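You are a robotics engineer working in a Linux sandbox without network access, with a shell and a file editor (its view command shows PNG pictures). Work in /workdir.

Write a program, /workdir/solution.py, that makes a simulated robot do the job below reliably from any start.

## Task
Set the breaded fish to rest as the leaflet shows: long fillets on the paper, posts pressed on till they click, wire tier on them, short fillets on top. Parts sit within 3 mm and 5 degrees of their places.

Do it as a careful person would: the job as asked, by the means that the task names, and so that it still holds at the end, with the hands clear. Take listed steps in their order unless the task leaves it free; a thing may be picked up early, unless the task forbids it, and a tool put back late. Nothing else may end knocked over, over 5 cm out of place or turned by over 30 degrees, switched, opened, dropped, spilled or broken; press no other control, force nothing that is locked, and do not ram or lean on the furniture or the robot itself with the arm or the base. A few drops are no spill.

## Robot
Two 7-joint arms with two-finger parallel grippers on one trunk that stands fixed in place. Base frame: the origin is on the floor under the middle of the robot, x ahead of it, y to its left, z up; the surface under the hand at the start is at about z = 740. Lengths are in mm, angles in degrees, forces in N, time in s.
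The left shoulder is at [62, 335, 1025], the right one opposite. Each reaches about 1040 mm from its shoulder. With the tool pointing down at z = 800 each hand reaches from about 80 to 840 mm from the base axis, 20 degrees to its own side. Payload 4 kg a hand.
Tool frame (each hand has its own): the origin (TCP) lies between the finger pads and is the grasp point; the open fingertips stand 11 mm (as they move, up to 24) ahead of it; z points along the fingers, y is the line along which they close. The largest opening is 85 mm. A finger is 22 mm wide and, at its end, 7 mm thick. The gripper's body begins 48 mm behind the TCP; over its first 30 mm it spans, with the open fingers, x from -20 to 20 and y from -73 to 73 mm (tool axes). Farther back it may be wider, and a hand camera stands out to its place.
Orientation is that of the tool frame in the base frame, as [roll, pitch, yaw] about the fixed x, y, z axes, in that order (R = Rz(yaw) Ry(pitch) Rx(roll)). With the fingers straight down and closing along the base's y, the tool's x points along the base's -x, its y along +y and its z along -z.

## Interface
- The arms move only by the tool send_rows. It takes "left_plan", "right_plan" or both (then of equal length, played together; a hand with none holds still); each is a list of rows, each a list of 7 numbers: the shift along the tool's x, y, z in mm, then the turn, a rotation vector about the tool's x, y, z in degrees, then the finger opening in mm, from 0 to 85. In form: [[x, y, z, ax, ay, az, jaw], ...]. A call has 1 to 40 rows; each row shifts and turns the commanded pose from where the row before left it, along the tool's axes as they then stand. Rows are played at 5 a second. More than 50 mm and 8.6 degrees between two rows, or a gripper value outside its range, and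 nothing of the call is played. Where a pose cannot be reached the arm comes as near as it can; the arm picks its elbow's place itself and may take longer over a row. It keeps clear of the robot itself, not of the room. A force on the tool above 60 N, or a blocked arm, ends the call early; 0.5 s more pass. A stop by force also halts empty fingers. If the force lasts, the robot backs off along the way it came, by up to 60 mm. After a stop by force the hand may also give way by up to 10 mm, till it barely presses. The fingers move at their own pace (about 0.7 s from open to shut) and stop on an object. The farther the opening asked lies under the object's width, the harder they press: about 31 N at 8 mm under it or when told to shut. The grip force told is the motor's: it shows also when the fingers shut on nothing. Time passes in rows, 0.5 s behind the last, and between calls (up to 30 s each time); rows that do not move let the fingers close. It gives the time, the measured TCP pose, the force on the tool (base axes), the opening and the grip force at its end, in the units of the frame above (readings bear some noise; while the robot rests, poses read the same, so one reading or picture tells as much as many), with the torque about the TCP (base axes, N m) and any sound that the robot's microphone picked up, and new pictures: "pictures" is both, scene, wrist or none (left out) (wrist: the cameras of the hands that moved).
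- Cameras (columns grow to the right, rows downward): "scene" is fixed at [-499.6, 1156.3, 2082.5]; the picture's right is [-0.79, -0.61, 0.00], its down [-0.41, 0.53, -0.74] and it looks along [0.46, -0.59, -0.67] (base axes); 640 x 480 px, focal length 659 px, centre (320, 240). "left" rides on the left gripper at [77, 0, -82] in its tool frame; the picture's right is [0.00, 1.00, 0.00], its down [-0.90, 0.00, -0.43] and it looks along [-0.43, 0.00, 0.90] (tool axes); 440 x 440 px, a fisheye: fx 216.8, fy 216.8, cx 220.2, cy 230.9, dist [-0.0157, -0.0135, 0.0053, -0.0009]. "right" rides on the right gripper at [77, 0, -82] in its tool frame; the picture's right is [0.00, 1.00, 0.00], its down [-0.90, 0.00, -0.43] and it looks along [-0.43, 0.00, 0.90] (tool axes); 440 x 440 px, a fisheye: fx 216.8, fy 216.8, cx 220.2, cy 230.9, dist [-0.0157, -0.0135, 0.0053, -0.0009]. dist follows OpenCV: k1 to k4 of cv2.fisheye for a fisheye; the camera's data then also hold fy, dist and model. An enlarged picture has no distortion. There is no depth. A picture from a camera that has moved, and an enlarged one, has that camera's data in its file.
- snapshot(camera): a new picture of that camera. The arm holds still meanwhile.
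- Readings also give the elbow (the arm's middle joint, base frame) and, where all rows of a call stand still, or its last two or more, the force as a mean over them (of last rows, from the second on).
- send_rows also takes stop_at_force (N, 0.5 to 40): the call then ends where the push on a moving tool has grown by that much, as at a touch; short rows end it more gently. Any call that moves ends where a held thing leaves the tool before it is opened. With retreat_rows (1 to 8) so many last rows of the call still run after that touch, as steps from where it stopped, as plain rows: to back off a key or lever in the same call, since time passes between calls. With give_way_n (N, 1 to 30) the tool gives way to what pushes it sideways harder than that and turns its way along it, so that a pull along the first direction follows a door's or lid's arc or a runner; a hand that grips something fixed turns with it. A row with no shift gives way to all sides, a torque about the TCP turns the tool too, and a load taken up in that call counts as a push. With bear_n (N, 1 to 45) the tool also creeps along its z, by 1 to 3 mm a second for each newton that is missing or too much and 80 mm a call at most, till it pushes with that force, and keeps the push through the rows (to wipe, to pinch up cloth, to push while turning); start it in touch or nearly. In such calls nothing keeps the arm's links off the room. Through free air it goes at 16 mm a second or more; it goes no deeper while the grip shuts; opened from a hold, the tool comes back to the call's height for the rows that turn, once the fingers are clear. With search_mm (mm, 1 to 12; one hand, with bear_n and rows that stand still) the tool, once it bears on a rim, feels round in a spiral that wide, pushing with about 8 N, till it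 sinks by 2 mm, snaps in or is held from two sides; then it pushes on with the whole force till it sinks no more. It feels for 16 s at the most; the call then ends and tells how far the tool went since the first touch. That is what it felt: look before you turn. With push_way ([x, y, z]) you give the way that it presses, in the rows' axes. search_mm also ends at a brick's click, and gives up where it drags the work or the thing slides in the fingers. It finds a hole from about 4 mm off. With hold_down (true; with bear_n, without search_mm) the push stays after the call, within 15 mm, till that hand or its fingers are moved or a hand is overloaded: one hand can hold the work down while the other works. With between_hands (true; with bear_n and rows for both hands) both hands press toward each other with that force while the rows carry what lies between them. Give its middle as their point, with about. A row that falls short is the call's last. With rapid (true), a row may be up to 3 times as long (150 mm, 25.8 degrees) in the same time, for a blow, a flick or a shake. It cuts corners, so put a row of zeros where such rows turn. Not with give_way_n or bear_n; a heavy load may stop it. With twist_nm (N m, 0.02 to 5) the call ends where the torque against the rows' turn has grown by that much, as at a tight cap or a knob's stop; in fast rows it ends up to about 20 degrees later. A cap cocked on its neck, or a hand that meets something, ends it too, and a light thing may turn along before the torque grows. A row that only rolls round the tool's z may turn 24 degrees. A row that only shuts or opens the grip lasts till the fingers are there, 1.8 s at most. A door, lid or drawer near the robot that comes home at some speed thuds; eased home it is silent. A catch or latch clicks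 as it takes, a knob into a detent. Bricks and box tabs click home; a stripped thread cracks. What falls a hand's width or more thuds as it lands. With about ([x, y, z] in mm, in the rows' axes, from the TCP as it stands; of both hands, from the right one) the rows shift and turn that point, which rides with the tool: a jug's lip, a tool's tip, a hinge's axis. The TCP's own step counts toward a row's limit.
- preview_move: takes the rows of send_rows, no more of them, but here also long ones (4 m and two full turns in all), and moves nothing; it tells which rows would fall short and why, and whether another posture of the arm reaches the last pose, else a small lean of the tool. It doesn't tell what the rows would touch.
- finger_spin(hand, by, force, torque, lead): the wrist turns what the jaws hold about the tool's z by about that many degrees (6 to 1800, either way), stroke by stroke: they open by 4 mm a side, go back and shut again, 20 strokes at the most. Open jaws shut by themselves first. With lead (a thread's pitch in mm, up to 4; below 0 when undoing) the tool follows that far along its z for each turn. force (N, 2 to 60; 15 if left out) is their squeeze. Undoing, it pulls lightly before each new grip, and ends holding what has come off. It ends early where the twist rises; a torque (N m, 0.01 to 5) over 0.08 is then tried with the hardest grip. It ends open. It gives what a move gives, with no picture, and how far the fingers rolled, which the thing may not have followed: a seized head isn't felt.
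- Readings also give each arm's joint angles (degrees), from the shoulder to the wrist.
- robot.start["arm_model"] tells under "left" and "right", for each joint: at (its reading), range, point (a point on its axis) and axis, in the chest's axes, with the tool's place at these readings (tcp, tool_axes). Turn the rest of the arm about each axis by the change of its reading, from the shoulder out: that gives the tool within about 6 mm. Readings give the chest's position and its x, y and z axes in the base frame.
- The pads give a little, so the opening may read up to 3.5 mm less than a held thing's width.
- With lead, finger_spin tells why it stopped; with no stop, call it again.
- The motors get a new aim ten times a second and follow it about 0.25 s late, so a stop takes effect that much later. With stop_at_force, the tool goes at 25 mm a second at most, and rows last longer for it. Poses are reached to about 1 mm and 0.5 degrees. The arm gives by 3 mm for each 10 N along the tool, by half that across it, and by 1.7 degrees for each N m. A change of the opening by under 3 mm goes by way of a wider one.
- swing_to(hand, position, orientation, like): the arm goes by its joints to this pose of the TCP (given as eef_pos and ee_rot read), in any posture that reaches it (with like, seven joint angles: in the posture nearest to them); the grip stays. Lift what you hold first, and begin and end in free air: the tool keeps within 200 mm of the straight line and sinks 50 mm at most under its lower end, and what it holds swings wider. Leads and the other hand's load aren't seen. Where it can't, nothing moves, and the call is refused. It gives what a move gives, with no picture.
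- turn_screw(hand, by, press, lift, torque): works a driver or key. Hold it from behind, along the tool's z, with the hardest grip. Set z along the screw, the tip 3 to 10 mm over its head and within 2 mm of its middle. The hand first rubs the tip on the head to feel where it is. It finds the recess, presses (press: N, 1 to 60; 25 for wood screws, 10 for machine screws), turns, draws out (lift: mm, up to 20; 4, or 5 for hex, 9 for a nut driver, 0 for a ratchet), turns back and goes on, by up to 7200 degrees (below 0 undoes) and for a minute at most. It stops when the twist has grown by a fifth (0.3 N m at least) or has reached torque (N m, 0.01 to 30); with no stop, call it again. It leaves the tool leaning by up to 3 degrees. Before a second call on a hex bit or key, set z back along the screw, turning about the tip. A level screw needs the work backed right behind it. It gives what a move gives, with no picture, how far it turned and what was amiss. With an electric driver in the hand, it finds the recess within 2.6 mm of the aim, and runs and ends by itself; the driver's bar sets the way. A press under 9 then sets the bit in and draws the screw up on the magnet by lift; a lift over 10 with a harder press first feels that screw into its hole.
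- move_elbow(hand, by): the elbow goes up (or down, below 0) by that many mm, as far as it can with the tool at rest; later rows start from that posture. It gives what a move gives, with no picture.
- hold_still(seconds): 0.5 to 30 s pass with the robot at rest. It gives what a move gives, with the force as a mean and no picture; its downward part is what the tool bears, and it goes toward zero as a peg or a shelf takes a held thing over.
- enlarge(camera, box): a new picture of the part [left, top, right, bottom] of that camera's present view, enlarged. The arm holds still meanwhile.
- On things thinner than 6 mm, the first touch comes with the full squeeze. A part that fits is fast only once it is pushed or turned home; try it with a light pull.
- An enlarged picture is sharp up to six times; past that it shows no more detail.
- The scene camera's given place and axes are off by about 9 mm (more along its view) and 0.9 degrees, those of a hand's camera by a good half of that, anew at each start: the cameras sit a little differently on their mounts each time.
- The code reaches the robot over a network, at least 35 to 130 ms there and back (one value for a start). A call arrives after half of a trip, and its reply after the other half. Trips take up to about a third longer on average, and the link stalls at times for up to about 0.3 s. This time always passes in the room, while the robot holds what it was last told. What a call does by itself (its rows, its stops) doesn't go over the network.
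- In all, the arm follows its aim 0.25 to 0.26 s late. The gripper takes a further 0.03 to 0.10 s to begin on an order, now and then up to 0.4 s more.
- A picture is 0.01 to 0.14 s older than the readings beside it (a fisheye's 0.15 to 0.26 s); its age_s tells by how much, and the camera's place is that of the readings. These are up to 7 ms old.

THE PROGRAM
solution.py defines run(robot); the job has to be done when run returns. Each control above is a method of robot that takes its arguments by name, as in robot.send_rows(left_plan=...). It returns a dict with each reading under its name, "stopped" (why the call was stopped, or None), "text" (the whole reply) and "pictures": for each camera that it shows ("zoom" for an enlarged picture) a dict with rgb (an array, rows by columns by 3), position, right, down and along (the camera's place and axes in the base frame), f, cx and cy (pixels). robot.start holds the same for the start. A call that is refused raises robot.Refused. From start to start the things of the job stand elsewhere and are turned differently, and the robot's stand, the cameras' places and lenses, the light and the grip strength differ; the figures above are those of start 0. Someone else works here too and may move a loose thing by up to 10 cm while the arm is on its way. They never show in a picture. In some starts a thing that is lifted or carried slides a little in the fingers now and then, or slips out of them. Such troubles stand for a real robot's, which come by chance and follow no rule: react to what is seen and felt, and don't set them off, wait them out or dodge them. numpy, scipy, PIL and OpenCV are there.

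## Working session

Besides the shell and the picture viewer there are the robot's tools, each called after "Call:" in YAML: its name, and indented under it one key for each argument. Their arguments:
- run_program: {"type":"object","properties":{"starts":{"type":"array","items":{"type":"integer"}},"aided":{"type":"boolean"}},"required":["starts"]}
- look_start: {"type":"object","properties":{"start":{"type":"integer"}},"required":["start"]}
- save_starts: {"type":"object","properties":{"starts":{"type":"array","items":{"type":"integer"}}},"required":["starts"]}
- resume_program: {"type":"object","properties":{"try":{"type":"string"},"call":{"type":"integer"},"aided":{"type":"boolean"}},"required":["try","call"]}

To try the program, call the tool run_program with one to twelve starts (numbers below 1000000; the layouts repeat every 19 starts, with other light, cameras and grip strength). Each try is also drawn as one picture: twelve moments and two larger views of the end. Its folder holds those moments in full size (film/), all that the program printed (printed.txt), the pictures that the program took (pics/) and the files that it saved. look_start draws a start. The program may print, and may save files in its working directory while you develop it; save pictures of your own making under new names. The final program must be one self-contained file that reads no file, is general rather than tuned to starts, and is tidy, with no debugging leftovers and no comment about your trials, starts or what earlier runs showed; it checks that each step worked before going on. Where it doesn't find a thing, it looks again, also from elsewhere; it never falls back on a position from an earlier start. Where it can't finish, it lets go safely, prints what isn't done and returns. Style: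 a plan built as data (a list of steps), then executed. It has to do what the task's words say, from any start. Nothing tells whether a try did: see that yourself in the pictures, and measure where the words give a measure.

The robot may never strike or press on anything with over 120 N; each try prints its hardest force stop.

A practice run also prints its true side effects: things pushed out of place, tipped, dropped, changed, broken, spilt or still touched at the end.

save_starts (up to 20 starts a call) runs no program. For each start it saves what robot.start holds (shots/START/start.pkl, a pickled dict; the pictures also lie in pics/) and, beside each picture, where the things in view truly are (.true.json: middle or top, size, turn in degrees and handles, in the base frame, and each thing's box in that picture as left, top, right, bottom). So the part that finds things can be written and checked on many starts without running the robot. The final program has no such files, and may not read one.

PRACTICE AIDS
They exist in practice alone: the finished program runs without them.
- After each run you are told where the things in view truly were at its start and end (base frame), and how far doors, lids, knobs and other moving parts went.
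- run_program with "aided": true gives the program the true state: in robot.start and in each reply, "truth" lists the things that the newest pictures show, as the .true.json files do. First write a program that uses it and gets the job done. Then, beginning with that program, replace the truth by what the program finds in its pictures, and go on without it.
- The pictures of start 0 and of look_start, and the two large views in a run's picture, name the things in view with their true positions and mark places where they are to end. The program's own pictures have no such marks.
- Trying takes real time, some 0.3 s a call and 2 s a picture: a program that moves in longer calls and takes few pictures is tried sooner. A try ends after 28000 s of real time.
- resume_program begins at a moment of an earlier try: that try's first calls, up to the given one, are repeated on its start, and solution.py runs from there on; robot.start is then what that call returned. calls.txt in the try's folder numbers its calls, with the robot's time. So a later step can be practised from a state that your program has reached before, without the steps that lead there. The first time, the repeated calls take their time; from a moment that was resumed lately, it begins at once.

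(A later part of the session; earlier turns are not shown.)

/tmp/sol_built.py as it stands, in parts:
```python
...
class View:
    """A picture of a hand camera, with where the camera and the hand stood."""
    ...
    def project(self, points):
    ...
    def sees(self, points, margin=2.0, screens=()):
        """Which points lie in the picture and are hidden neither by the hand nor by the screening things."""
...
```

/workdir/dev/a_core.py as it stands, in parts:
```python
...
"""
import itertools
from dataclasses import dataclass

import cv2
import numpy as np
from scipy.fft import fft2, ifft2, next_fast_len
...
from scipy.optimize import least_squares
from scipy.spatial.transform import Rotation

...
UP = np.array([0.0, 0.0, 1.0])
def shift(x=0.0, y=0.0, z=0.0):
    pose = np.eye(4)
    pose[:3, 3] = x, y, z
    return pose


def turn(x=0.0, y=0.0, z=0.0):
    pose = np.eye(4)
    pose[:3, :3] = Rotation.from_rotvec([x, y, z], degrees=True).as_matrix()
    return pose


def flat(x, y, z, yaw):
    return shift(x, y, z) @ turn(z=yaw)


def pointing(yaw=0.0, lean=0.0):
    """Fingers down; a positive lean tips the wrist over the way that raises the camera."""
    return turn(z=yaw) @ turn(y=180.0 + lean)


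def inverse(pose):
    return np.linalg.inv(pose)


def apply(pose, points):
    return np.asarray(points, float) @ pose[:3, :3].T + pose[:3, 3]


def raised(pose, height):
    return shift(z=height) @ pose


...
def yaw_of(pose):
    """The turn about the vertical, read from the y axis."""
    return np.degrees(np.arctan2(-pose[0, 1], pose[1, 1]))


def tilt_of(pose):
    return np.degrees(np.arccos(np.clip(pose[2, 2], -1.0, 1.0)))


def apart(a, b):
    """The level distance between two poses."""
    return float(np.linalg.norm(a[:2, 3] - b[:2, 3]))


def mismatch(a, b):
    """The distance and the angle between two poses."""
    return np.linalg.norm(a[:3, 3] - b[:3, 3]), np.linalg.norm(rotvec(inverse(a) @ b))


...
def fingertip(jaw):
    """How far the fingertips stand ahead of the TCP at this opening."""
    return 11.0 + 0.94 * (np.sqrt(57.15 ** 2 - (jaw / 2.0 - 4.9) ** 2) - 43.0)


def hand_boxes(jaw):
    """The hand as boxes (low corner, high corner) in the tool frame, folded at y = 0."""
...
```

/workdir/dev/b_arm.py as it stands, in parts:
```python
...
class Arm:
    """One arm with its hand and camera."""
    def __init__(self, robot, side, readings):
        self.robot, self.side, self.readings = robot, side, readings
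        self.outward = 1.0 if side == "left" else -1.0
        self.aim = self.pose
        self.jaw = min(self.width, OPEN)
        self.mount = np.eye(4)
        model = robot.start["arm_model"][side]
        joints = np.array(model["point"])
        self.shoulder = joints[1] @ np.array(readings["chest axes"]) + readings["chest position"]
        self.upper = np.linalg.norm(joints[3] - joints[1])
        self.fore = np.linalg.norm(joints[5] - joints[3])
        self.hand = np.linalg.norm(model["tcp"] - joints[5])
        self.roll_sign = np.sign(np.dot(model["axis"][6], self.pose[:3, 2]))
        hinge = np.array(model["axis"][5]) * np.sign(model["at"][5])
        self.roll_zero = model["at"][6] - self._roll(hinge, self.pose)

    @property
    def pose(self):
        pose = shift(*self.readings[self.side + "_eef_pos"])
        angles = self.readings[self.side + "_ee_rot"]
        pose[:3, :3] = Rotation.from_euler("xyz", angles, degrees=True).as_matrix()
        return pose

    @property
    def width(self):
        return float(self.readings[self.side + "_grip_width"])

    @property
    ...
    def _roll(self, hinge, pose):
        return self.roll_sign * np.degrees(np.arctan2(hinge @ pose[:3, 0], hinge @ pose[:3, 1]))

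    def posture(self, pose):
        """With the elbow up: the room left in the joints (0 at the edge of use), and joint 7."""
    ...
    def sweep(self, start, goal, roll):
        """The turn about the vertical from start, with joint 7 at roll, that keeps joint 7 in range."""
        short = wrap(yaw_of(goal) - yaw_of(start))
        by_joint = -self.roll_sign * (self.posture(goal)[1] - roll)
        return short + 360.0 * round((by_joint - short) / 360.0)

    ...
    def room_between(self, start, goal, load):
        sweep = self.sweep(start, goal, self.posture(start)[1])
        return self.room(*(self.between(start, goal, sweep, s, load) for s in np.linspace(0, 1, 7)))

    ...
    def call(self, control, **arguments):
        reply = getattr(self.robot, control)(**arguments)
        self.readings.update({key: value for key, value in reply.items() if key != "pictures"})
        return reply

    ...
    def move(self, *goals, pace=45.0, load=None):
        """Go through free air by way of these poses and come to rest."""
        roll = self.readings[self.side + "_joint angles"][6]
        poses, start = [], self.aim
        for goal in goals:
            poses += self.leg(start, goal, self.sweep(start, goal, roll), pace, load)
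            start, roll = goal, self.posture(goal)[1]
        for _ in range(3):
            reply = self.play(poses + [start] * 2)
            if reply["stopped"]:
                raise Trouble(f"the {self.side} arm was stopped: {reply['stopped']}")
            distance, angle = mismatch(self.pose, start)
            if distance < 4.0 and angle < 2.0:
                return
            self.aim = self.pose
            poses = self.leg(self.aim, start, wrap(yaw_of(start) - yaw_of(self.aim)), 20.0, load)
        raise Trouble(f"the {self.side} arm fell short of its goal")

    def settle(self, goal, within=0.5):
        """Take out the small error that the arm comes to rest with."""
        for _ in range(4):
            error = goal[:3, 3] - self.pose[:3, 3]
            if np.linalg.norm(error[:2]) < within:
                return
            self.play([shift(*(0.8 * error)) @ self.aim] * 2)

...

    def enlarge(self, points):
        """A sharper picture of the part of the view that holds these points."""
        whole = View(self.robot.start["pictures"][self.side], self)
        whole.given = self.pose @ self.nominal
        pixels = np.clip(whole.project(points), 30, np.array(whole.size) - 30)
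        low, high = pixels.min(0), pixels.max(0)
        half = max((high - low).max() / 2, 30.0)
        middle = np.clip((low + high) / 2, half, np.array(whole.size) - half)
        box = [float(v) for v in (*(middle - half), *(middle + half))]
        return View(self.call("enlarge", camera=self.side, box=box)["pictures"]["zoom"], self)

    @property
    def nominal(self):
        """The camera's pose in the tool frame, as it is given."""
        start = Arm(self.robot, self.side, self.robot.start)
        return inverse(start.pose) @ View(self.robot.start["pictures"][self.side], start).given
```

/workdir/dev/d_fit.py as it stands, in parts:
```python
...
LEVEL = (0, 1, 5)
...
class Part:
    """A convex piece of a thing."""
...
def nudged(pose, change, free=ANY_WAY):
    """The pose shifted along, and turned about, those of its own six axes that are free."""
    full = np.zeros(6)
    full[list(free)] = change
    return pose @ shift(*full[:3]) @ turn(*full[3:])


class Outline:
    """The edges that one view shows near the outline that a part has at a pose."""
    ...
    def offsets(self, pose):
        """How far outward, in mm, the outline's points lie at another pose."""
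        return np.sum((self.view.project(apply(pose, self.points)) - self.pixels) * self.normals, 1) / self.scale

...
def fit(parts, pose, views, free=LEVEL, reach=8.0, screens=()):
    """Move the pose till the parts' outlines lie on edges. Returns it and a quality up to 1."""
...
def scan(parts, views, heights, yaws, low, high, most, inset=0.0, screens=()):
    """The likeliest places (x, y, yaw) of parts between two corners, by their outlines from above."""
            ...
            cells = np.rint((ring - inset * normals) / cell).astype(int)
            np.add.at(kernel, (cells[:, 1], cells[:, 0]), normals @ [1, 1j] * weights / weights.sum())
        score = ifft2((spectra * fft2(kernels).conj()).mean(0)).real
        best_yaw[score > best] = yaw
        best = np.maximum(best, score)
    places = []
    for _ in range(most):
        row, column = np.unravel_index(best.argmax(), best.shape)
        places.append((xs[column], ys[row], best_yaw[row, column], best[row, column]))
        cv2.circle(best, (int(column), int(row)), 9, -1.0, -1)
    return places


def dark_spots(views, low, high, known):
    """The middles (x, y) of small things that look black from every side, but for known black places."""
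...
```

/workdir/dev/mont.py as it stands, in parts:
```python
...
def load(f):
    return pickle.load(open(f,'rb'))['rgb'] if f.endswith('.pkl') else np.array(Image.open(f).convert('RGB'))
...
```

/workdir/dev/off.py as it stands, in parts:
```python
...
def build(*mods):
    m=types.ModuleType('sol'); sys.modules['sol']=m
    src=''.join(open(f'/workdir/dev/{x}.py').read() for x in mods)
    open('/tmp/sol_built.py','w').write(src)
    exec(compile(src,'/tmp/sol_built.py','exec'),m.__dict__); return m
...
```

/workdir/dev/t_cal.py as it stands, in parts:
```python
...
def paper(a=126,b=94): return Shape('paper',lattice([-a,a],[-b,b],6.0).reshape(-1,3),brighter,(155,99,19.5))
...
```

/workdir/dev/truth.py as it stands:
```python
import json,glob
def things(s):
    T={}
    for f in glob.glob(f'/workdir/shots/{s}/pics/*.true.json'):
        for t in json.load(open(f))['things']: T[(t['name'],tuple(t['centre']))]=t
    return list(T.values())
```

```bash
cd /workdir/dev; python3 - <<'E'
s=open('b_arm.py').read()
s=s.replace('''        self.roll_zero = model["at"][6] - self._roll(hinge, self.pose)
''','''        self.roll_zero = model["at"][6] - self._roll(hinge, self.pose)
        self.lens = View(robot.start["pictures"][side], self)
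        self.eye = inverse(self.pose) @ self.lens.given
''')
a=s.index('    def enlarge(')
s=s[:a]+'''    def enlarge(self, points):
        """A sharper picture of the part of the view that holds these points."""
        self.lens.given = self.pose @ self.eye
        size = np.array(self.lens.size)
        pixels = np.clip(self.lens.project(points), 30, size - 30)
        low, high = pixels.min(0), pixels.max(0)
        half = max((high - low).max() / 2, 30.0)
        middle = np.clip((low + high) / 2, half, size - half)
        box = [float(v) for v in (*(middle - half), *(middle + half))]
        return View(self.call("enlarge", camera=self.side, box=box)["pictures"]["zoom"], self)

    def looking(self, point, yaw, lean, distance):
        """The pose at which the camera looks straight at a point; yaw counts from the shoulder's bearing."""
        pose = pointing(np.degrees(np.arctan2(*(point - self.shoulder)[1::-1])) + yaw, lean)
        camera = pose @ self.eye
        return shift(*(point - distance * camera[:3, 2] - camera[:3, 3])) @ pose


'''
s=s.replace('''    @property
    def force(self):
        return np.array(self.readings[self.side + "_ft_force"], float)
''','''    @property
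    def joints(self):
        return self.readings[self.side + "_joint angles"]
''').replace('roll = self.readings[self.side + "_joint angles"][6]','roll = self.joints[6]')
s=s.replace('''    def settle(''','''    def straighten(self):
        """In free air, bring the elbow up and the shoulder to the middle of its range."""
        pose = self.pose
        span = pose[:3, 3] - self.hand * pose[:3, 2] - self.shoulder
        bearing, length = np.degrees(np.arctan2(span[1], span[0])), np.linalg.norm(span)
        rise = np.arcsin(span[2] / length) + np.arccos(min(
            (self.upper ** 2 + length ** 2 - self.fore ** 2) / (2 * self.upper * length), 1.0))
        if self.readings[self.side + "_elbow"][2] < self.shoulder[2] + self.upper * np.sin(rise) - 25.0:
            self.call("move_elbow", hand=self.side, by=300.0)
        if abs(self.joints[0] + bearing) > 80.0:
            like = [-bearing, 90.0 - np.degrees(rise), 0.0, self.joints[3], 0.0, 70.0, self.posture(pose)[1]]
            with suppress(self.robot.Refused):
                self.call("swing_to", hand=self.side, like=[float(angle) for angle in like],
                          position=self.readings[self.side + "_eef_pos"],
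                          orientation=self.readings[self.side + "_ee_rot"])
        if mismatch(self.pose, pose)[0] > 0.0:
            self.aim = self.pose

    def settle(''')
open('b_arm.py','w').write(s)
s=open('a_core.py').read()
s=s.replace("import itertools\nfrom dataclasses import dataclass\n","import itertools\nfrom contextlib import suppress\nfrom dataclasses import dataclass\nfrom functools import cached_property\n")
open('a_core.py','w').write(s)
s=open('d_fit.py').read()
s=s.replace("places.append((xs[column], ys[row], best_yaw[row, column], best[row, column]))","places.append((xs[column], ys[row], best_yaw[row, column]))")
s+='''def calibrate(arm, views, pan):
    """Find how the arm's camera sits on its mount, from views of the paper. Returns the misfit in mm."""
    def placed(values):
        arm.mount = nudged(np.eye(4), values[:6])
        return Thing(PAN, nudged(pan.pose, values[6:9], LEVEL))

    def errors(values):
        pose = placed(values).pose
        misses = [weight * (outline.offsets(pose) - offset + values[9] / outline.scale)
                  for outline, (offset, weight) in zip(outlines, edges)]
        return np.concatenate(misses + [values[:3] / 30, values[3:6] / 4, values[9:] * reach ** 2 / 10])

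    values = np.zeros(10)
    for reach in (18.0, 12.0, 8.0, 5.0, 3.0, 2.5):
        seen = placed(values)
        outlines = [Outline(view, PAN.parts[0], seen.pose, reach, [seen]) for view in views]
        edges = [outline.edges() for outline in outlines]
        values = least_squares(errors, values, loss="soft_l1" if reach > 5 else "cauchy", f_scale=reach / 8).x
    pan.pose = placed(values).pose
    return np.mean([np.median(np.abs(offset) + 3 * (weight < 0.5)) for offset, weight in edges if len(offset)])


'''
open('d_fit.py','w').write(s)
E
cat > e_shapes.py <<'E'
# ---------------------------------------------------------------- the things of the job

TABLE = 740.0
PAPER, LINER, SEAT, TIER_SEAT, WIRES = 6.0, 12.0, 7.0, 62.0, 4.0  # heights of what things rest on
SLOTS = (-90.0, -30.0, 30.0, 90.0)                                # along the pan, for either kind of fillet
STUDS = tuple(itertools.product((-140.0, 140.0), (83.0, -83.0)))

BRIGHT, DARK = [(0.33, 0.33, 0.33)], [(-0.33, -0.33, -0.33)]
WARM, COLD, RED = [(1.0, 0.0, -1.0)], [(-1.0, 0.0, 1.0)], [(0.6, -0.6, 0.0)]
GOLDEN = [(0.6, 1.0, -0.6), (0.6, 1.4, -2.0), (0.4, 0.6, 0.0)]


@dataclass(eq=False)
class Kind:
    name: str
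    parts: list         # what the cameras see of it
    boxes: np.ndarray   # what is solid of it: low and high corners
    sure: float         # the quality of a fit from which it counts as seen
    width: float = 0.0  # what the fingers read when they hold it

    @cached_property
    def cloud(self):
        """Points all over the solid boxes."""
        pitch = 3.5 if self.boxes[:, 1, 2].max() < 100 else 15.0
        sides = [[np.linspace(a, b, int((b - a) / pitch) + 2) for a, b in zip(*box)] for box in self.boxes]
        return np.concatenate([np.stack(np.meshgrid(*side), -1).reshape(-1, 3) for side in sides])


@dataclass(eq=False)
class Thing:
    kind: Kind
    pose: np.ndarray
    place: int = None  # the number of the place that it is given to

    @property
    def cloud(self):
        return apply(self.pose, self.kind.cloud)

    def covers(self, points, half_x, half_y):
        """Which points lie over a rectangle round the thing's middle."""
        return (np.abs(apply(inverse(self.pose), points)[..., :2]) < [half_x, half_y]).all(-1)

    def overlaps(self, other):
        """Whether the two take up much the same room."""
        middles = [apply(thing.pose, thing.kind.boxes.mean(1)) for thing in (self, other)]
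        return np.linalg.norm(middles[0][:, None] - middles[1], axis=2).min() < 19.0


def block(half_x, half_y, *heights):
    return np.array(list(itertools.product((-half_x, half_x), (-half_y, half_y), heights)), float)


def lathe(*rings):
    """A round body from its rings along z: (radius, height)."""
    angles = np.linspace(0, 2 * np.pi, 24, endpoint=False)
    return np.array([(r * np.cos(a), r * np.sin(a), z) for r, z in rings for a in angles])


def walls(half_x, half_y, thickness, height):
    x, y = half_x - thickness, half_y - thickness
    return np.array([[[-half_x, y, 0], [half_x, half_y, height]], [[-half_x, -half_y, 0], [half_x, -y, height]],
                     [[x, -half_y, 0], [half_x, half_y, height]], [[-half_x, -half_y, 0], [-x, half_y, height]]])


def fillet_kind(name, sections):
    """A fillet from its rounded cross-sections, from head to tail: (y, left, right, bottom, top)."""
    angles = np.linspace(0, 2 * np.pi, 16, endpoint=False)
    across, up = (np.sign(v) * np.abs(v) ** (2 / 3) / 2 + 0.5 for v in (np.cos(angles), np.sin(angles)))
    points = [np.stack([left + (right - left) * across, np.full(16, y), low + (top - low) * up], 1)
              for y, left, right, low, top in sections]
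    boxes = [[[(a[1] + b[1]) / 2, a[0], 0], [(a[2] + b[2]) / 2, b[0], max(a[4], b[4])]]
             for a, b in zip(sections, sections[1:])]
    return Kind(name, [Part(np.concatenate(points), GOLDEN)], np.array(boxes, float), 0.44, 38.5)


LONG = fillet_kind("long fillet", [
    (-68.5, -4, 1, 5, 12), (-58, -17, 14, 1, 16), (-42, -22, 19.5, 0, 18), (-20, -20, 18.5, 0, 21),
    (8, -17.5, 17.5, 0, 20.5), (40, -16, 17, 0, 15.5), (62, -9, 12, 1, 13.5), (68, -7, 7, 2, 11)])
SHORT = fillet_kind("short fillet", [
    (-42.5, -1, 9.5, 4, 14), (-38, -10.5, 14.5, 0, 17), (-24, -20, 19, 0, 19), (-12, -19.5, 19, 0, 20),
    (5, -18, 19, 0, 18), (29, -12.5, 16, 0, 16.5), (35, -11, 15, 0, 12), (42.5, 2, 12.5, 3, 11.5)])
PAN = Kind("pan", [Part(block(126, 94, PAPER), BRIGHT, 0.04, 0.25)], walls(162.5, 106, 5, 19.5), 0.5)
TRAY = Kind("tray", [Part(block(161.5, 173.5, 29.0), COLD, 0.02, 0.25), Part(block(146.5, 159, LINER), WARM)],
            walls(158, 170.5, 5, 32), 0.4)
POST = Kind("post", [Part(lathe((9.5, 0), (9.5, 55)), DARK, 0.1, 0.35)],
            np.array([[[-8, -8, 0], [8, 8, 55]], [[-3, -3, 55], [3, 3, 72]]], float), 0.45, 19.0)
PIN = Part(lathe((3.5, 55), (3.5, 66), (1.0, 72)), BRIGHT + DARK + COLD, 0.1)
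TIER = Kind("tier", [Part(apply(shift(x), block(6.5, 30, 30.0, 42.0)), RED, 0.03, 0.25) for x in (-140, 140)],
            np.array([[[-150, -93, 0], [150, 93, WIRES]], [[-147, -40, 0], [-133, 40, 43]],
                      [[133, -40, 0], [147, 40, 43]]], float), 0.45, 13.5)
LEAFLET = Kind("leaflet", [Part(np.array([[x, y, 2.04 * y] for x in (-210, 210) for y in (0, 130)]), COLD, 0.02, 0.3)],
               np.array([[[-212, 13 * k, 26.5 * k], [212, 193 - 6 * k, 26.5 * (k + 1)]] for k in range(10)]), 0.3)


E
cat > f_scene.py <<'E'
# ---------------------------------------------------------------- what stands on the table

WHOLE_TABLE = (190.0, -680.0), (920.0, 820.0)
LYING = turn(y=90.0) @ shift(z=-27.5)


def nearest(views, pose, most=3):
    """The views that show a place best."""
    views = [view for view in views if view.sees(apply(pose, block(12, 12, 10))).mean() > 0.7] or list(views)
    views.sort(key=lambda view: apart(view.camera, pose))
    return [view for view in views[:most] if apart(view.camera, pose) < apart(views[0].camera, pose) + 170.0]


def around(pose, distance):
    return pose[:2, 3] - distance, pose[:2, 3] + distance


class Scene:
    """The things that have been found, and the ways to find them."""

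    def __init__(self):
        self.things = []

    def all(self, *kinds):
        return [thing for thing in self.things if thing.kind in kinds]

    def one(self, kind, place=None):
        return next((thing for thing in self.all(kind) if place in (None, thing.place)), None)

    @property
    def screens(self):
        return self.all(TRAY, PAN)

    @property
    def ceiling(self):
        """The height above which a hand or its load passes over everything but the leaflet."""
        return max([TABLE + 80.0] + [t.cloud[:, 2].max() for t in self.things if t.kind is not LEAFLET]) + 22.0

    def spot(self, kind, number):
        """The pose of a place in the frame of the pan."""
        if kind is POST:
            return shift(*STUDS[number], SEAT)
        if kind is TIER:
            return shift(z=TIER_SEAT)
        return shift(SLOTS[number], 0.0, PAPER if kind is LONG else TIER_SEAT + WIRES)

    def support(self, x, y):
        """The height at which a fillet rests there."""
        tier, pan, tray = self.one(TIER, 0), self.one(PAN), self.one(TRAY)
        floors = ((tier, 150, 93, TIER_SEAT + WIRES), (pan, 160, 104, PAPER), (tray, 157, 170, LINER))
        return TABLE + next((z for thing, a, b, z in floors if thing and thing.covers([x, y, 0.0], a, b)), 0.0)

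    def clearance(self, pose, jaw, without=None, kinds=None):
        """How far the hand stays from the table and the things; its body counts as larger than it is."""
        boxes = hand_boxes(jaw)
        margins = np.array([0.0, 0.0, 3.0, 6.0, 6.0, 8.0, 8.0])
        corners = np.array([list(itertools.product(*box.T)) for box in boxes[2:]])
        least = min(apply(pose, corners * [1, side, 1])[..., 2].min() for side in (1, -1)) - TABLE - 18.0
        for thing in self.things:
            if thing is not without and (kinds is None or thing.kind in kinds):
                points = apply(inverse(pose) @ thing.pose, thing.kind.cloud)
                points[:, 1] = np.abs(points[:, 1])
                points = points[(np.abs(points - [25, 0, -145]) < [115, 105, 200]).all(1)]
                outside = np.maximum(np.maximum(boxes[:, None, 0] - points, points - boxes[:, None, 1]), 0.0)
                least = (np.linalg.norm(outside, axis=2) - margins[:, None]).min(initial=least)
        return least

    def gap(self, thing, pose):
        """How far a thing at another pose would be from all else."""
        tree = cKDTree(apply(pose, thing.kind.cloud))
        others = [other.cloud for other in self.things if other is not thing]
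        return min(tree.query(cloud, distance_upper_bound=40.0)[0].min(initial=40.0) for cloud in others)

    # -- finding

    def find_large(self, kind, views, area=WHOLE_TABLE):
        """Look for the pan, the tray, the tier or the leaflet, and note where it is."""
        parts, height, yaws, most = kind.parts, kind.parts[0].points[:, 2].mean(), range(-224, -44, 2), 4
        if kind is LEAFLET:
            parts, height, yaws, most = [Part(block(210, 15, 0.0), COLD)], 5.0, range(-130, -49, 3), 25
        foot = TABLE + (8.0 if kind is TIER else 0.0)
        fits = []
        for x, y, yaw in scan(parts, views, [foot + height], yaws, *area, most, screens=self.all(TRAY) * (kind is LEAFLET)):
            pose = flat(x, y, foot, yaw) @ shift(y=-15.0 * (kind is LEAFLET))
            fits.append(self.refit(Thing(kind, pose), nearest(views, pose, 4), reach=14.0))
        pose, quality = max(fits, key=lambda found: found[1])
        if quality < kind.sure:
            return None
        if not self.one(kind):
            self.things.append(Thing(kind, pose))
        self.one(kind).pose = pose
        return self.one(kind)

    def refit(self, thing, views, reach=7.0):
        """The pose near the known one that fits these views best, and its quality."""
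        kind, free = thing.kind, LEVEL
        parts, screens = kind.parts, [other for other in self.screens if other.kind is not kind]
        if kind is PAN:
            screens = [thing]
        elif kind is TIER:
            free = (0, 1, 2, 4, 5) if len(views) > 1 else LEVEL
        elif kind is POST and tilt_of(thing.pose) > 20.0:
            parts, free, screens = parts + [PIN], (0, 1, 2, 3, 4), self.all(TRAY)
        elif kind is POST:
            free = (0, 1, 2) if len(views) > 1 else (0, 1)
        return fit(parts, thing.pose, views, free, reach, screens)

    def either_way(self, fillet, views):
        """Like refit, but the fillet may also lie the other way round."""
        turned = Thing(fillet.kind, fillet.pose @ turn(z=180.0))
        return max(self.refit(fillet, views), self.refit(turned, views), key=lambda found: found[1])

    def fillets_in(self, views, area, most):
        """What looks like a fillet in the area, with its quality."""
        found = []
        for kind, level in itertools.product((LONG, SHORT), [10.0] + [TIER_SEAT] * bool(self.one(TIER, 0))):
            for x, y, yaw in scan(kind.parts, views, [TABLE + level + 8.0], range(0, 360, 8), *area, most, 2.5):
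                pose = flat(x, y, self.support(x, y), yaw)
                if abs(pose[2, 3] - TABLE - level) < 25.0:
                    pose, quality = self.either_way(Thing(kind, pose), nearest(views, pose))
                    found.append((Thing(kind, pose), quality + 0.04 * (kind is LONG)))
        return found

    def posts_in(self, views, area):
        """What looks like a standing or a fallen post in the area, with its quality."""
        def known(points):
            rims = [(PAN, (167, 111), (122, 90)), (TRAY, (166, 178), (141, 154))]
            hidden = [t.covers(points, *out) & ~t.covers(points, *inner) for k, out, inner in rims for t in self.all(k)]
            return np.any(hidden + [self.on_leaflet(points)], 0)

        found = []
        for x, y in dark_spots(views, *area, known)[:12]:
            near = nearest(views, shift(x, y, TABLE + 20.0), 4)
            fits = [self.refit(Thing(POST, shift(x, y, self.support(x, y) + 3.0)), near, 9.0)]
            if fits[0][1] < POST.sure:
                fallen = (flat(x, y, self.support(x, y) + 13.0, yaw) @ turn(y=-8.0) @ LYING for yaw in range(0, 360, 30))
                fits += [(pose, quality - 0.08) for pose, quality in (self.refit(Thing(POST, p), near, 12.0) for p in fallen)]
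            pose, quality = max(fits, key=lambda each: each[1])
            found.append((Thing(POST, pose), quality))
        return found

    def on_leaflet(self, points):
        leaflet = self.one(LEAFLET)
        if not leaflet:
            return np.zeros(np.shape(points)[:-1], bool)
        return Thing(LEAFLET, leaflet.pose @ shift(y=200.0)).covers(points, 235, 208)

    def admit(self, found, leniency=0.0):
        """Note those of the things found that are new, the surest first."""
        for thing, quality in sorted(found, key=lambda each: -each[1]):
            new = not any(thing.overlaps(other) for other in self.all(LONG, SHORT, POST))
            wanted = len(self.all(thing.kind)) < 4 and not self.on_leaflet(thing.pose[:3, 3])
            if new and wanted and quality > thing.kind.sure - leniency:
                self.things.append(thing)

    def follow(self, thing, views):
        """Bring a thing's pose up to date; where it has moved, look round its place. False if it is gone."""
        fillet = thing.kind in (LONG, SHORT)
        pose, quality = (self.either_way if fillet else self.refit)(thing, views)
        if quality < thing.kind.sure + 0.05:
            if thing.kind in (PAN, TIER):
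                return quality > thing.kind.sure or bool(self.find_large(thing.kind, views, around(pose, 330.0)))
            area = around(thing.pose, 190.0)
            others = [other for other in self.all(LONG, SHORT, POST) if other is not thing]
            for other, score in self.fillets_in(views, area, 10) if fillet else self.posts_in(views, area):
                if other.kind is thing.kind and score > quality and not any(map(other.overlaps, others)):
                    pose, quality = other.pose, score
        if quality > thing.kind.sure - 0.05:
            thing.pose = pose
        return quality > thing.kind.sure - 0.05


E
sed -i 's/^from scipy.spatial.transform import Rotation/from scipy.spatial import cKDTree\nfrom scipy.spatial.transform import Rotation/' a_core.py
cat > g_plan.py <<'E'
# ---------------------------------------------------------------- choosing how to grip

@dataclass
class Move:
    """One way to take a thing to a spot on the pan."""
    arm: Arm
    grip: np.ndarray  # the tool's pose in the thing's frame
    jaw: float        # the opening with which the fingers come down
    spot: np.ndarray  # where it goes, in the frame of the pan
    final: bool = True


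LET_GO = {LONG: 48.0, SHORT: 48.0, POST: 40.0, TIER: 34.0}


def hover(scene, pose, grip):
    """The tool's pose when the thing, or the empty hand, has been lifted over everything."""
    return raised(pose @ grip, max(scene.ceiling - pose[2, 3], 55.0))


def usable(scene, arm, thing, pose, grip, jaw, spare=1.5):
    """Whether the hand can come straight down to this grip on the thing at this pose."""
    tool, above = pose @ grip, hover(scene, pose, grip)
    return (arm.room(tool, above) > 0.0
            and all(scene.clearance(at, jaw, thing) > spare for at in (tool, raised(tool, 25.0), above)))


def fillet_grips(kind):
    """The grips across a fillet, each with its opening, the best first."""
    options = []
    for yaw, lean, along, jaw in itertools.product((90, -90), (0, 14, -14, 26, -26), (0, 1, -1, 2, -2), (58, 52, 47)):
        tool, tip = pointing(yaw, lean), fingertip(kind.width)
        height = 2.3 - apply(tool, block(11, 0, tip))[:, 2].min()
        middle = along * kind.boxes[-1, 1, 1] / 6.0 - 2.0
        grip = shift(0.0, middle - (tip - 7.0) * tool[1, 2], height) @ tool
        options.append((abs(lean) / 6 + 1.2 * along ** 2 + (58 - jaw) / 5, grip, float(jaw)))
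    return [option[1:] for option in sorted(options, key=lambda option: option[0])]


def fillet_move(scene, arms, fillet, pose, spot):
    """The best single move of a fillet from a pose to a spot, or None."""
    target = scene.one(PAN).pose @ spot
    for (grip, jaw), arm in itertools.product(fillet_grips(fillet.kind), arms):
        if (arm.room(pose @ grip, target @ grip) > 0.0 and usable(scene, arm, fillet, pose, grip, jaw)
                and usable(scene, arm, fillet, target, grip, LET_GO[fillet.kind], 0.2)):
            return Move(arm, grip, jaw, spot)
    return None


def fillet_route(scene, arms, fillet):
    """The next move of a fillet: to its place, or else to a free place from which it can be passed on."""
    pan, goal = scene.one(PAN).pose, scene.spot(fillet.kind, fillet.place)
    move = fillet_move(scene, arms, fillet, fillet.pose, goal)
    for number, yaw in itertools.product((3, 2, 1, 0), (0.0, 180.0)):
        stop = scene.spot(fillet.kind, number) @ turn(z=yaw)
        if not move and scene.gap(fillet, raised(pan @ stop, 8.0)) > 6.0:
            if fillet_move(scene, arms, fillet, pan @ stop, goal):
                move = fillet_move(scene, arms, fillet, fillet.pose, stop)
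                move = move and replace(move, final=False)
    return move


def drag_plan(scene, arms, fillet):
    """How to slide a hemmed-in fillet to where the fingers fit round it: the arm, its grip and the shift."""
    grips = [grip for grip, _ in fillet_grips(fillet.kind)[:2]]
    now, on_table = scene.gap(fillet, fillet.pose), fillet.pose[2, 3] < TABLE + 3.0
    for distance in (25.0, 45.0, 70.0, 100.0, 140.0):
        options = []
        for angle in np.radians(np.arange(0.0, 360.0, 22.5) + yaw_of(fillet.pose)):
            step = distance * np.array([np.cos(angle), np.sin(angle), 0.0])
            end = shift(*step) @ fillet.pose
            room = max(scene.clearance(end @ grip, 58.0, fillet) for grip in grips)
            way = (scene.gap(fillet, shift(*(share * step)) @ fillet.pose) for share in np.arange(1, 9) / 8)
            if room > 5.0 and not (on_table and step[0] < -8.0) and all(gap > min(now, 6.0) - 1.5 for gap in way):
                options.append((min(room, 20.0) + scene.gap(fillet, end), step))
        for (_, step), arm, yaw in itertools.product(sorted(options, key=lambda o: -o[0]), arms, (90.0, -90.0)):
            grip = shift(0.0, -4.0, 20.0 + fingertip(0.0)) @ pointing(yaw)
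            if all(usable(scene, arm, fillet, at, grip, 0.0) for at in (fillet.pose, shift(*step) @ fillet.pose)):
                return arm, grip, step
    return None


def post_move(scene, arms, post, number):
    """The best move of a post to a stud, or None. A post may be turned about its own axis."""
    pan, stud = scene.one(PAN).pose, scene.spot(POST, number)
    if tilt_of(post.pose) < 20.0:
        yaws, leans = np.arange(0.0, 360.0, 15.0), (0.0, 12.0, 22.0, -12.0, 32.0)
    else:
        skyward = np.degrees(np.arctan2(post.pose[2, 1], post.pose[2, 0]))
        yaws, leans = (skyward, skyward + 180.0), (35.0, 45.0, -25.0, 55.0, -35.0, 65.0)
    for lean, jaw, arm in itertools.product(leans, (48.0, 34.0), arms):
        tool = pointing(0.0, lean)
        hold = shift(*(37.0 * UP - 11.0 * tool[:3, 2])) @ tool
        grips = [turn(z=yaw) @ hold for yaw in yaws]
        grips = [g for g in grips if (post.pose @ g)[2, 2] < -0.3 and usable(scene, arm, post, post.pose, g, jaw, 2.5)]
        spots = [stud @ turn(z=yaw) for yaw in np.arange(0.0, 360.0, 15.0)] if grips else []
        ends = [spot @ hold for spot in spots if usable(scene, arm, post, pan @ spot, hold, LET_GO[POST], 2.5)]

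        def effort(pair):
            tools = post.pose @ pair[0], pan @ pair[1]
            rolls = [arm.joints[6]] + [arm.posture(tool)[1] for tool in tools]
            ease = sum(min(arm.room(tool), 15.0) for tool in tools) + min(scene.clearance(tools[0], jaw, post), 12.0)
            return np.abs(np.diff(rolls)).sum() / 20.0 - ease

        if ends:
            grip, end = min(itertools.product(grips[::1 + len(grips) // 9], ends[::1 + len(ends) // 9]), key=effort)
            return Move(arm, grip, jaw, end @ inverse(grip))
    return None


def tier_move(scene, arms, tier):
    """The best move of the tier, held by one handle, onto the posts, or None."""
    pan, options = scene.one(PAN).pose, []
    for arm, x, yaw, lean, way in itertools.product(arms, (-140, 140), (90, -90), (0, 15, -15, 28, -28), (0, 180)):
        tool = pointing(yaw, lean)
        grip, spot = shift(*(np.array([x, 0.0, 36.0]) - 11.0 * tool[:3, 2])) @ tool, scene.spot(TIER, 0) @ turn(z=way)
        if all(usable(scene, arm, tier, at, grip, 40.0, 3.0) for at in (tier.pose, pan @ spot)):
            start, end = (raised(hover(scene, at, grip), 25.0) for at in (tier.pose, pan @ spot))
            swing = abs(arm.sweep(start, end, arm.posture(start)[1]))
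            room = arm.room_between(start, end, inverse(grip))
            far_side = -arm.outward * (end[1, 3] - pan[1, 3])
            options.append((swing / 20 + abs(lean) / 3 - min(room, 10.0) + max(far_side, 0.0) / 10, Move(arm, grip, 40.0, spot)))
    return min(options, key=lambda option: option[0])[1] if options else None


E
sed -i 's/^from dataclasses import dataclass$/from dataclasses import dataclass, replace/' a_core.py
cat > t_plan.py <<'E'
import sys,time; sys.path.insert(0,'/workdir/dev')
from off import *
from truth import things
S=build('a_core','b_arm','c_view','d_fit','e_shapes','f_scene','g_plan'); globals().update({k:v for k,v in S.__dict__.items() if not k.startswith('_')})
LEAF={0:(710,122,-80),2:(752,2,-99),3:(755,-14,-99),6:(760,134,-81),7:(811,25,-93),12:(691,223,-93),13:(759,105,-93),16:(698,107,-86),5:(712,-29,-77),17:(795,30,-95)}
def world(s):
    st=pickle.load(open(f'/workdir/shots/{s}/start.pkl','rb')); rb=types.SimpleNamespace(start=st); rd=dict(st)
    arms=[Arm(rb,k,rd) for k in ('right','left')]; sc=Scene()
    for t in things(s):
        k=next((k for n,k in (('long',LONG),('short',SHORT),('pan',PAN),('tray',TRAY),('post',POST),('tier',TIER)) if n in t['name']),None)
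        if k is None: continue
        P=flat(*t['centre'][:2],t['foot_top_z'][0],t['yaw'])
        if k is POST: P=shift(*P[:3,3]) if t['tilt']<5 else shift(*t['centre'])@turn(z=-90)@turn(y=68)@shift(z=-36)
        sc.things.append(Thing(k,P))
    p=sc.one(PAN).pose; L=LEAF.get(s,(apply(p,block(162,106,0))[:,0].max()+85,p[1,3]-50,-90)); sc.things.append(Thing(LEAFLET,flat(L[0],L[1],740,L[2])))
    return sc,arms
def lean(m): return round(tilt_of(m.grip@turn(y=180)))
if __name__=='__main__':
  for s in range(19):
    sc,arms=world(s); pan=sc.one(PAN).pose; out=[]; t0=time.time()
    for kind in (LONG,POST,TIER,SHORT):
        for n,th in enumerate(sorted(sc.all(kind),key=lambda t:-tilt_of(t.pose))):
            th.place=n; w=''
            for _ in range(4):
                m=post_move(sc,arms,th,n) if kind is POST else tier_move(sc,arms,th) if kind is TIER else fillet_route(sc,arms,th)
                if m is None:
                    d=drag_plan(sc,arms,th) if kind in (LONG,SHORT) else None
                    if d is None: w+='NONE'; break
                    th.pose=shift(*d[2])@th.pose; w+=f'D{d[2][:2].round().astype(int).tolist()}'; continue
                w+=m.arm.side[0]+(str(lean(m)) if lean(m) else '')+('' if m.jaw in(58,48,40) else f'j{m.jaw:.0f}')+(f'a{m.grip[1,3]:.0f}' if kind in (LONG,SHORT) and abs(m.grip[1,3])>10 else '')
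                if kind is TIER: w+=f' swing {m.arm.sweep(th.pose@m.grip,pan@m.spot@m.grip,m.arm.posture(th.pose@m.grip)[1]):.0f}'
                th.pose=pan@m.spot
                if m.final: break
            out.append(w)
        out.append('|')
    print(s,*out,round(time.time()-t0))
E
export OMP_NUM_THREADS=1 OPENBLAS_NUM_THREADS=1; timeout 570 python3 -u t_plan.py
```

```text
0 r r D[4, -25]r r | r12 r r l | l swing 11 | D[23, -10]D[25, -1]D[25, -1]D[17, -18] D[-2, 25]r r D[4, 25]D[4, 25]D[4, 25]D[4, 25] | 349
1 r26a-20 l26j47a-18 r14 r | l l l12 l22 | l swing -106 | D[-25, 1]D[70, -2]D[25, -1]D[25, -1] l l D[-1, 25]D[11, -23]D[-11, 23]D[11, -23] | 130
```

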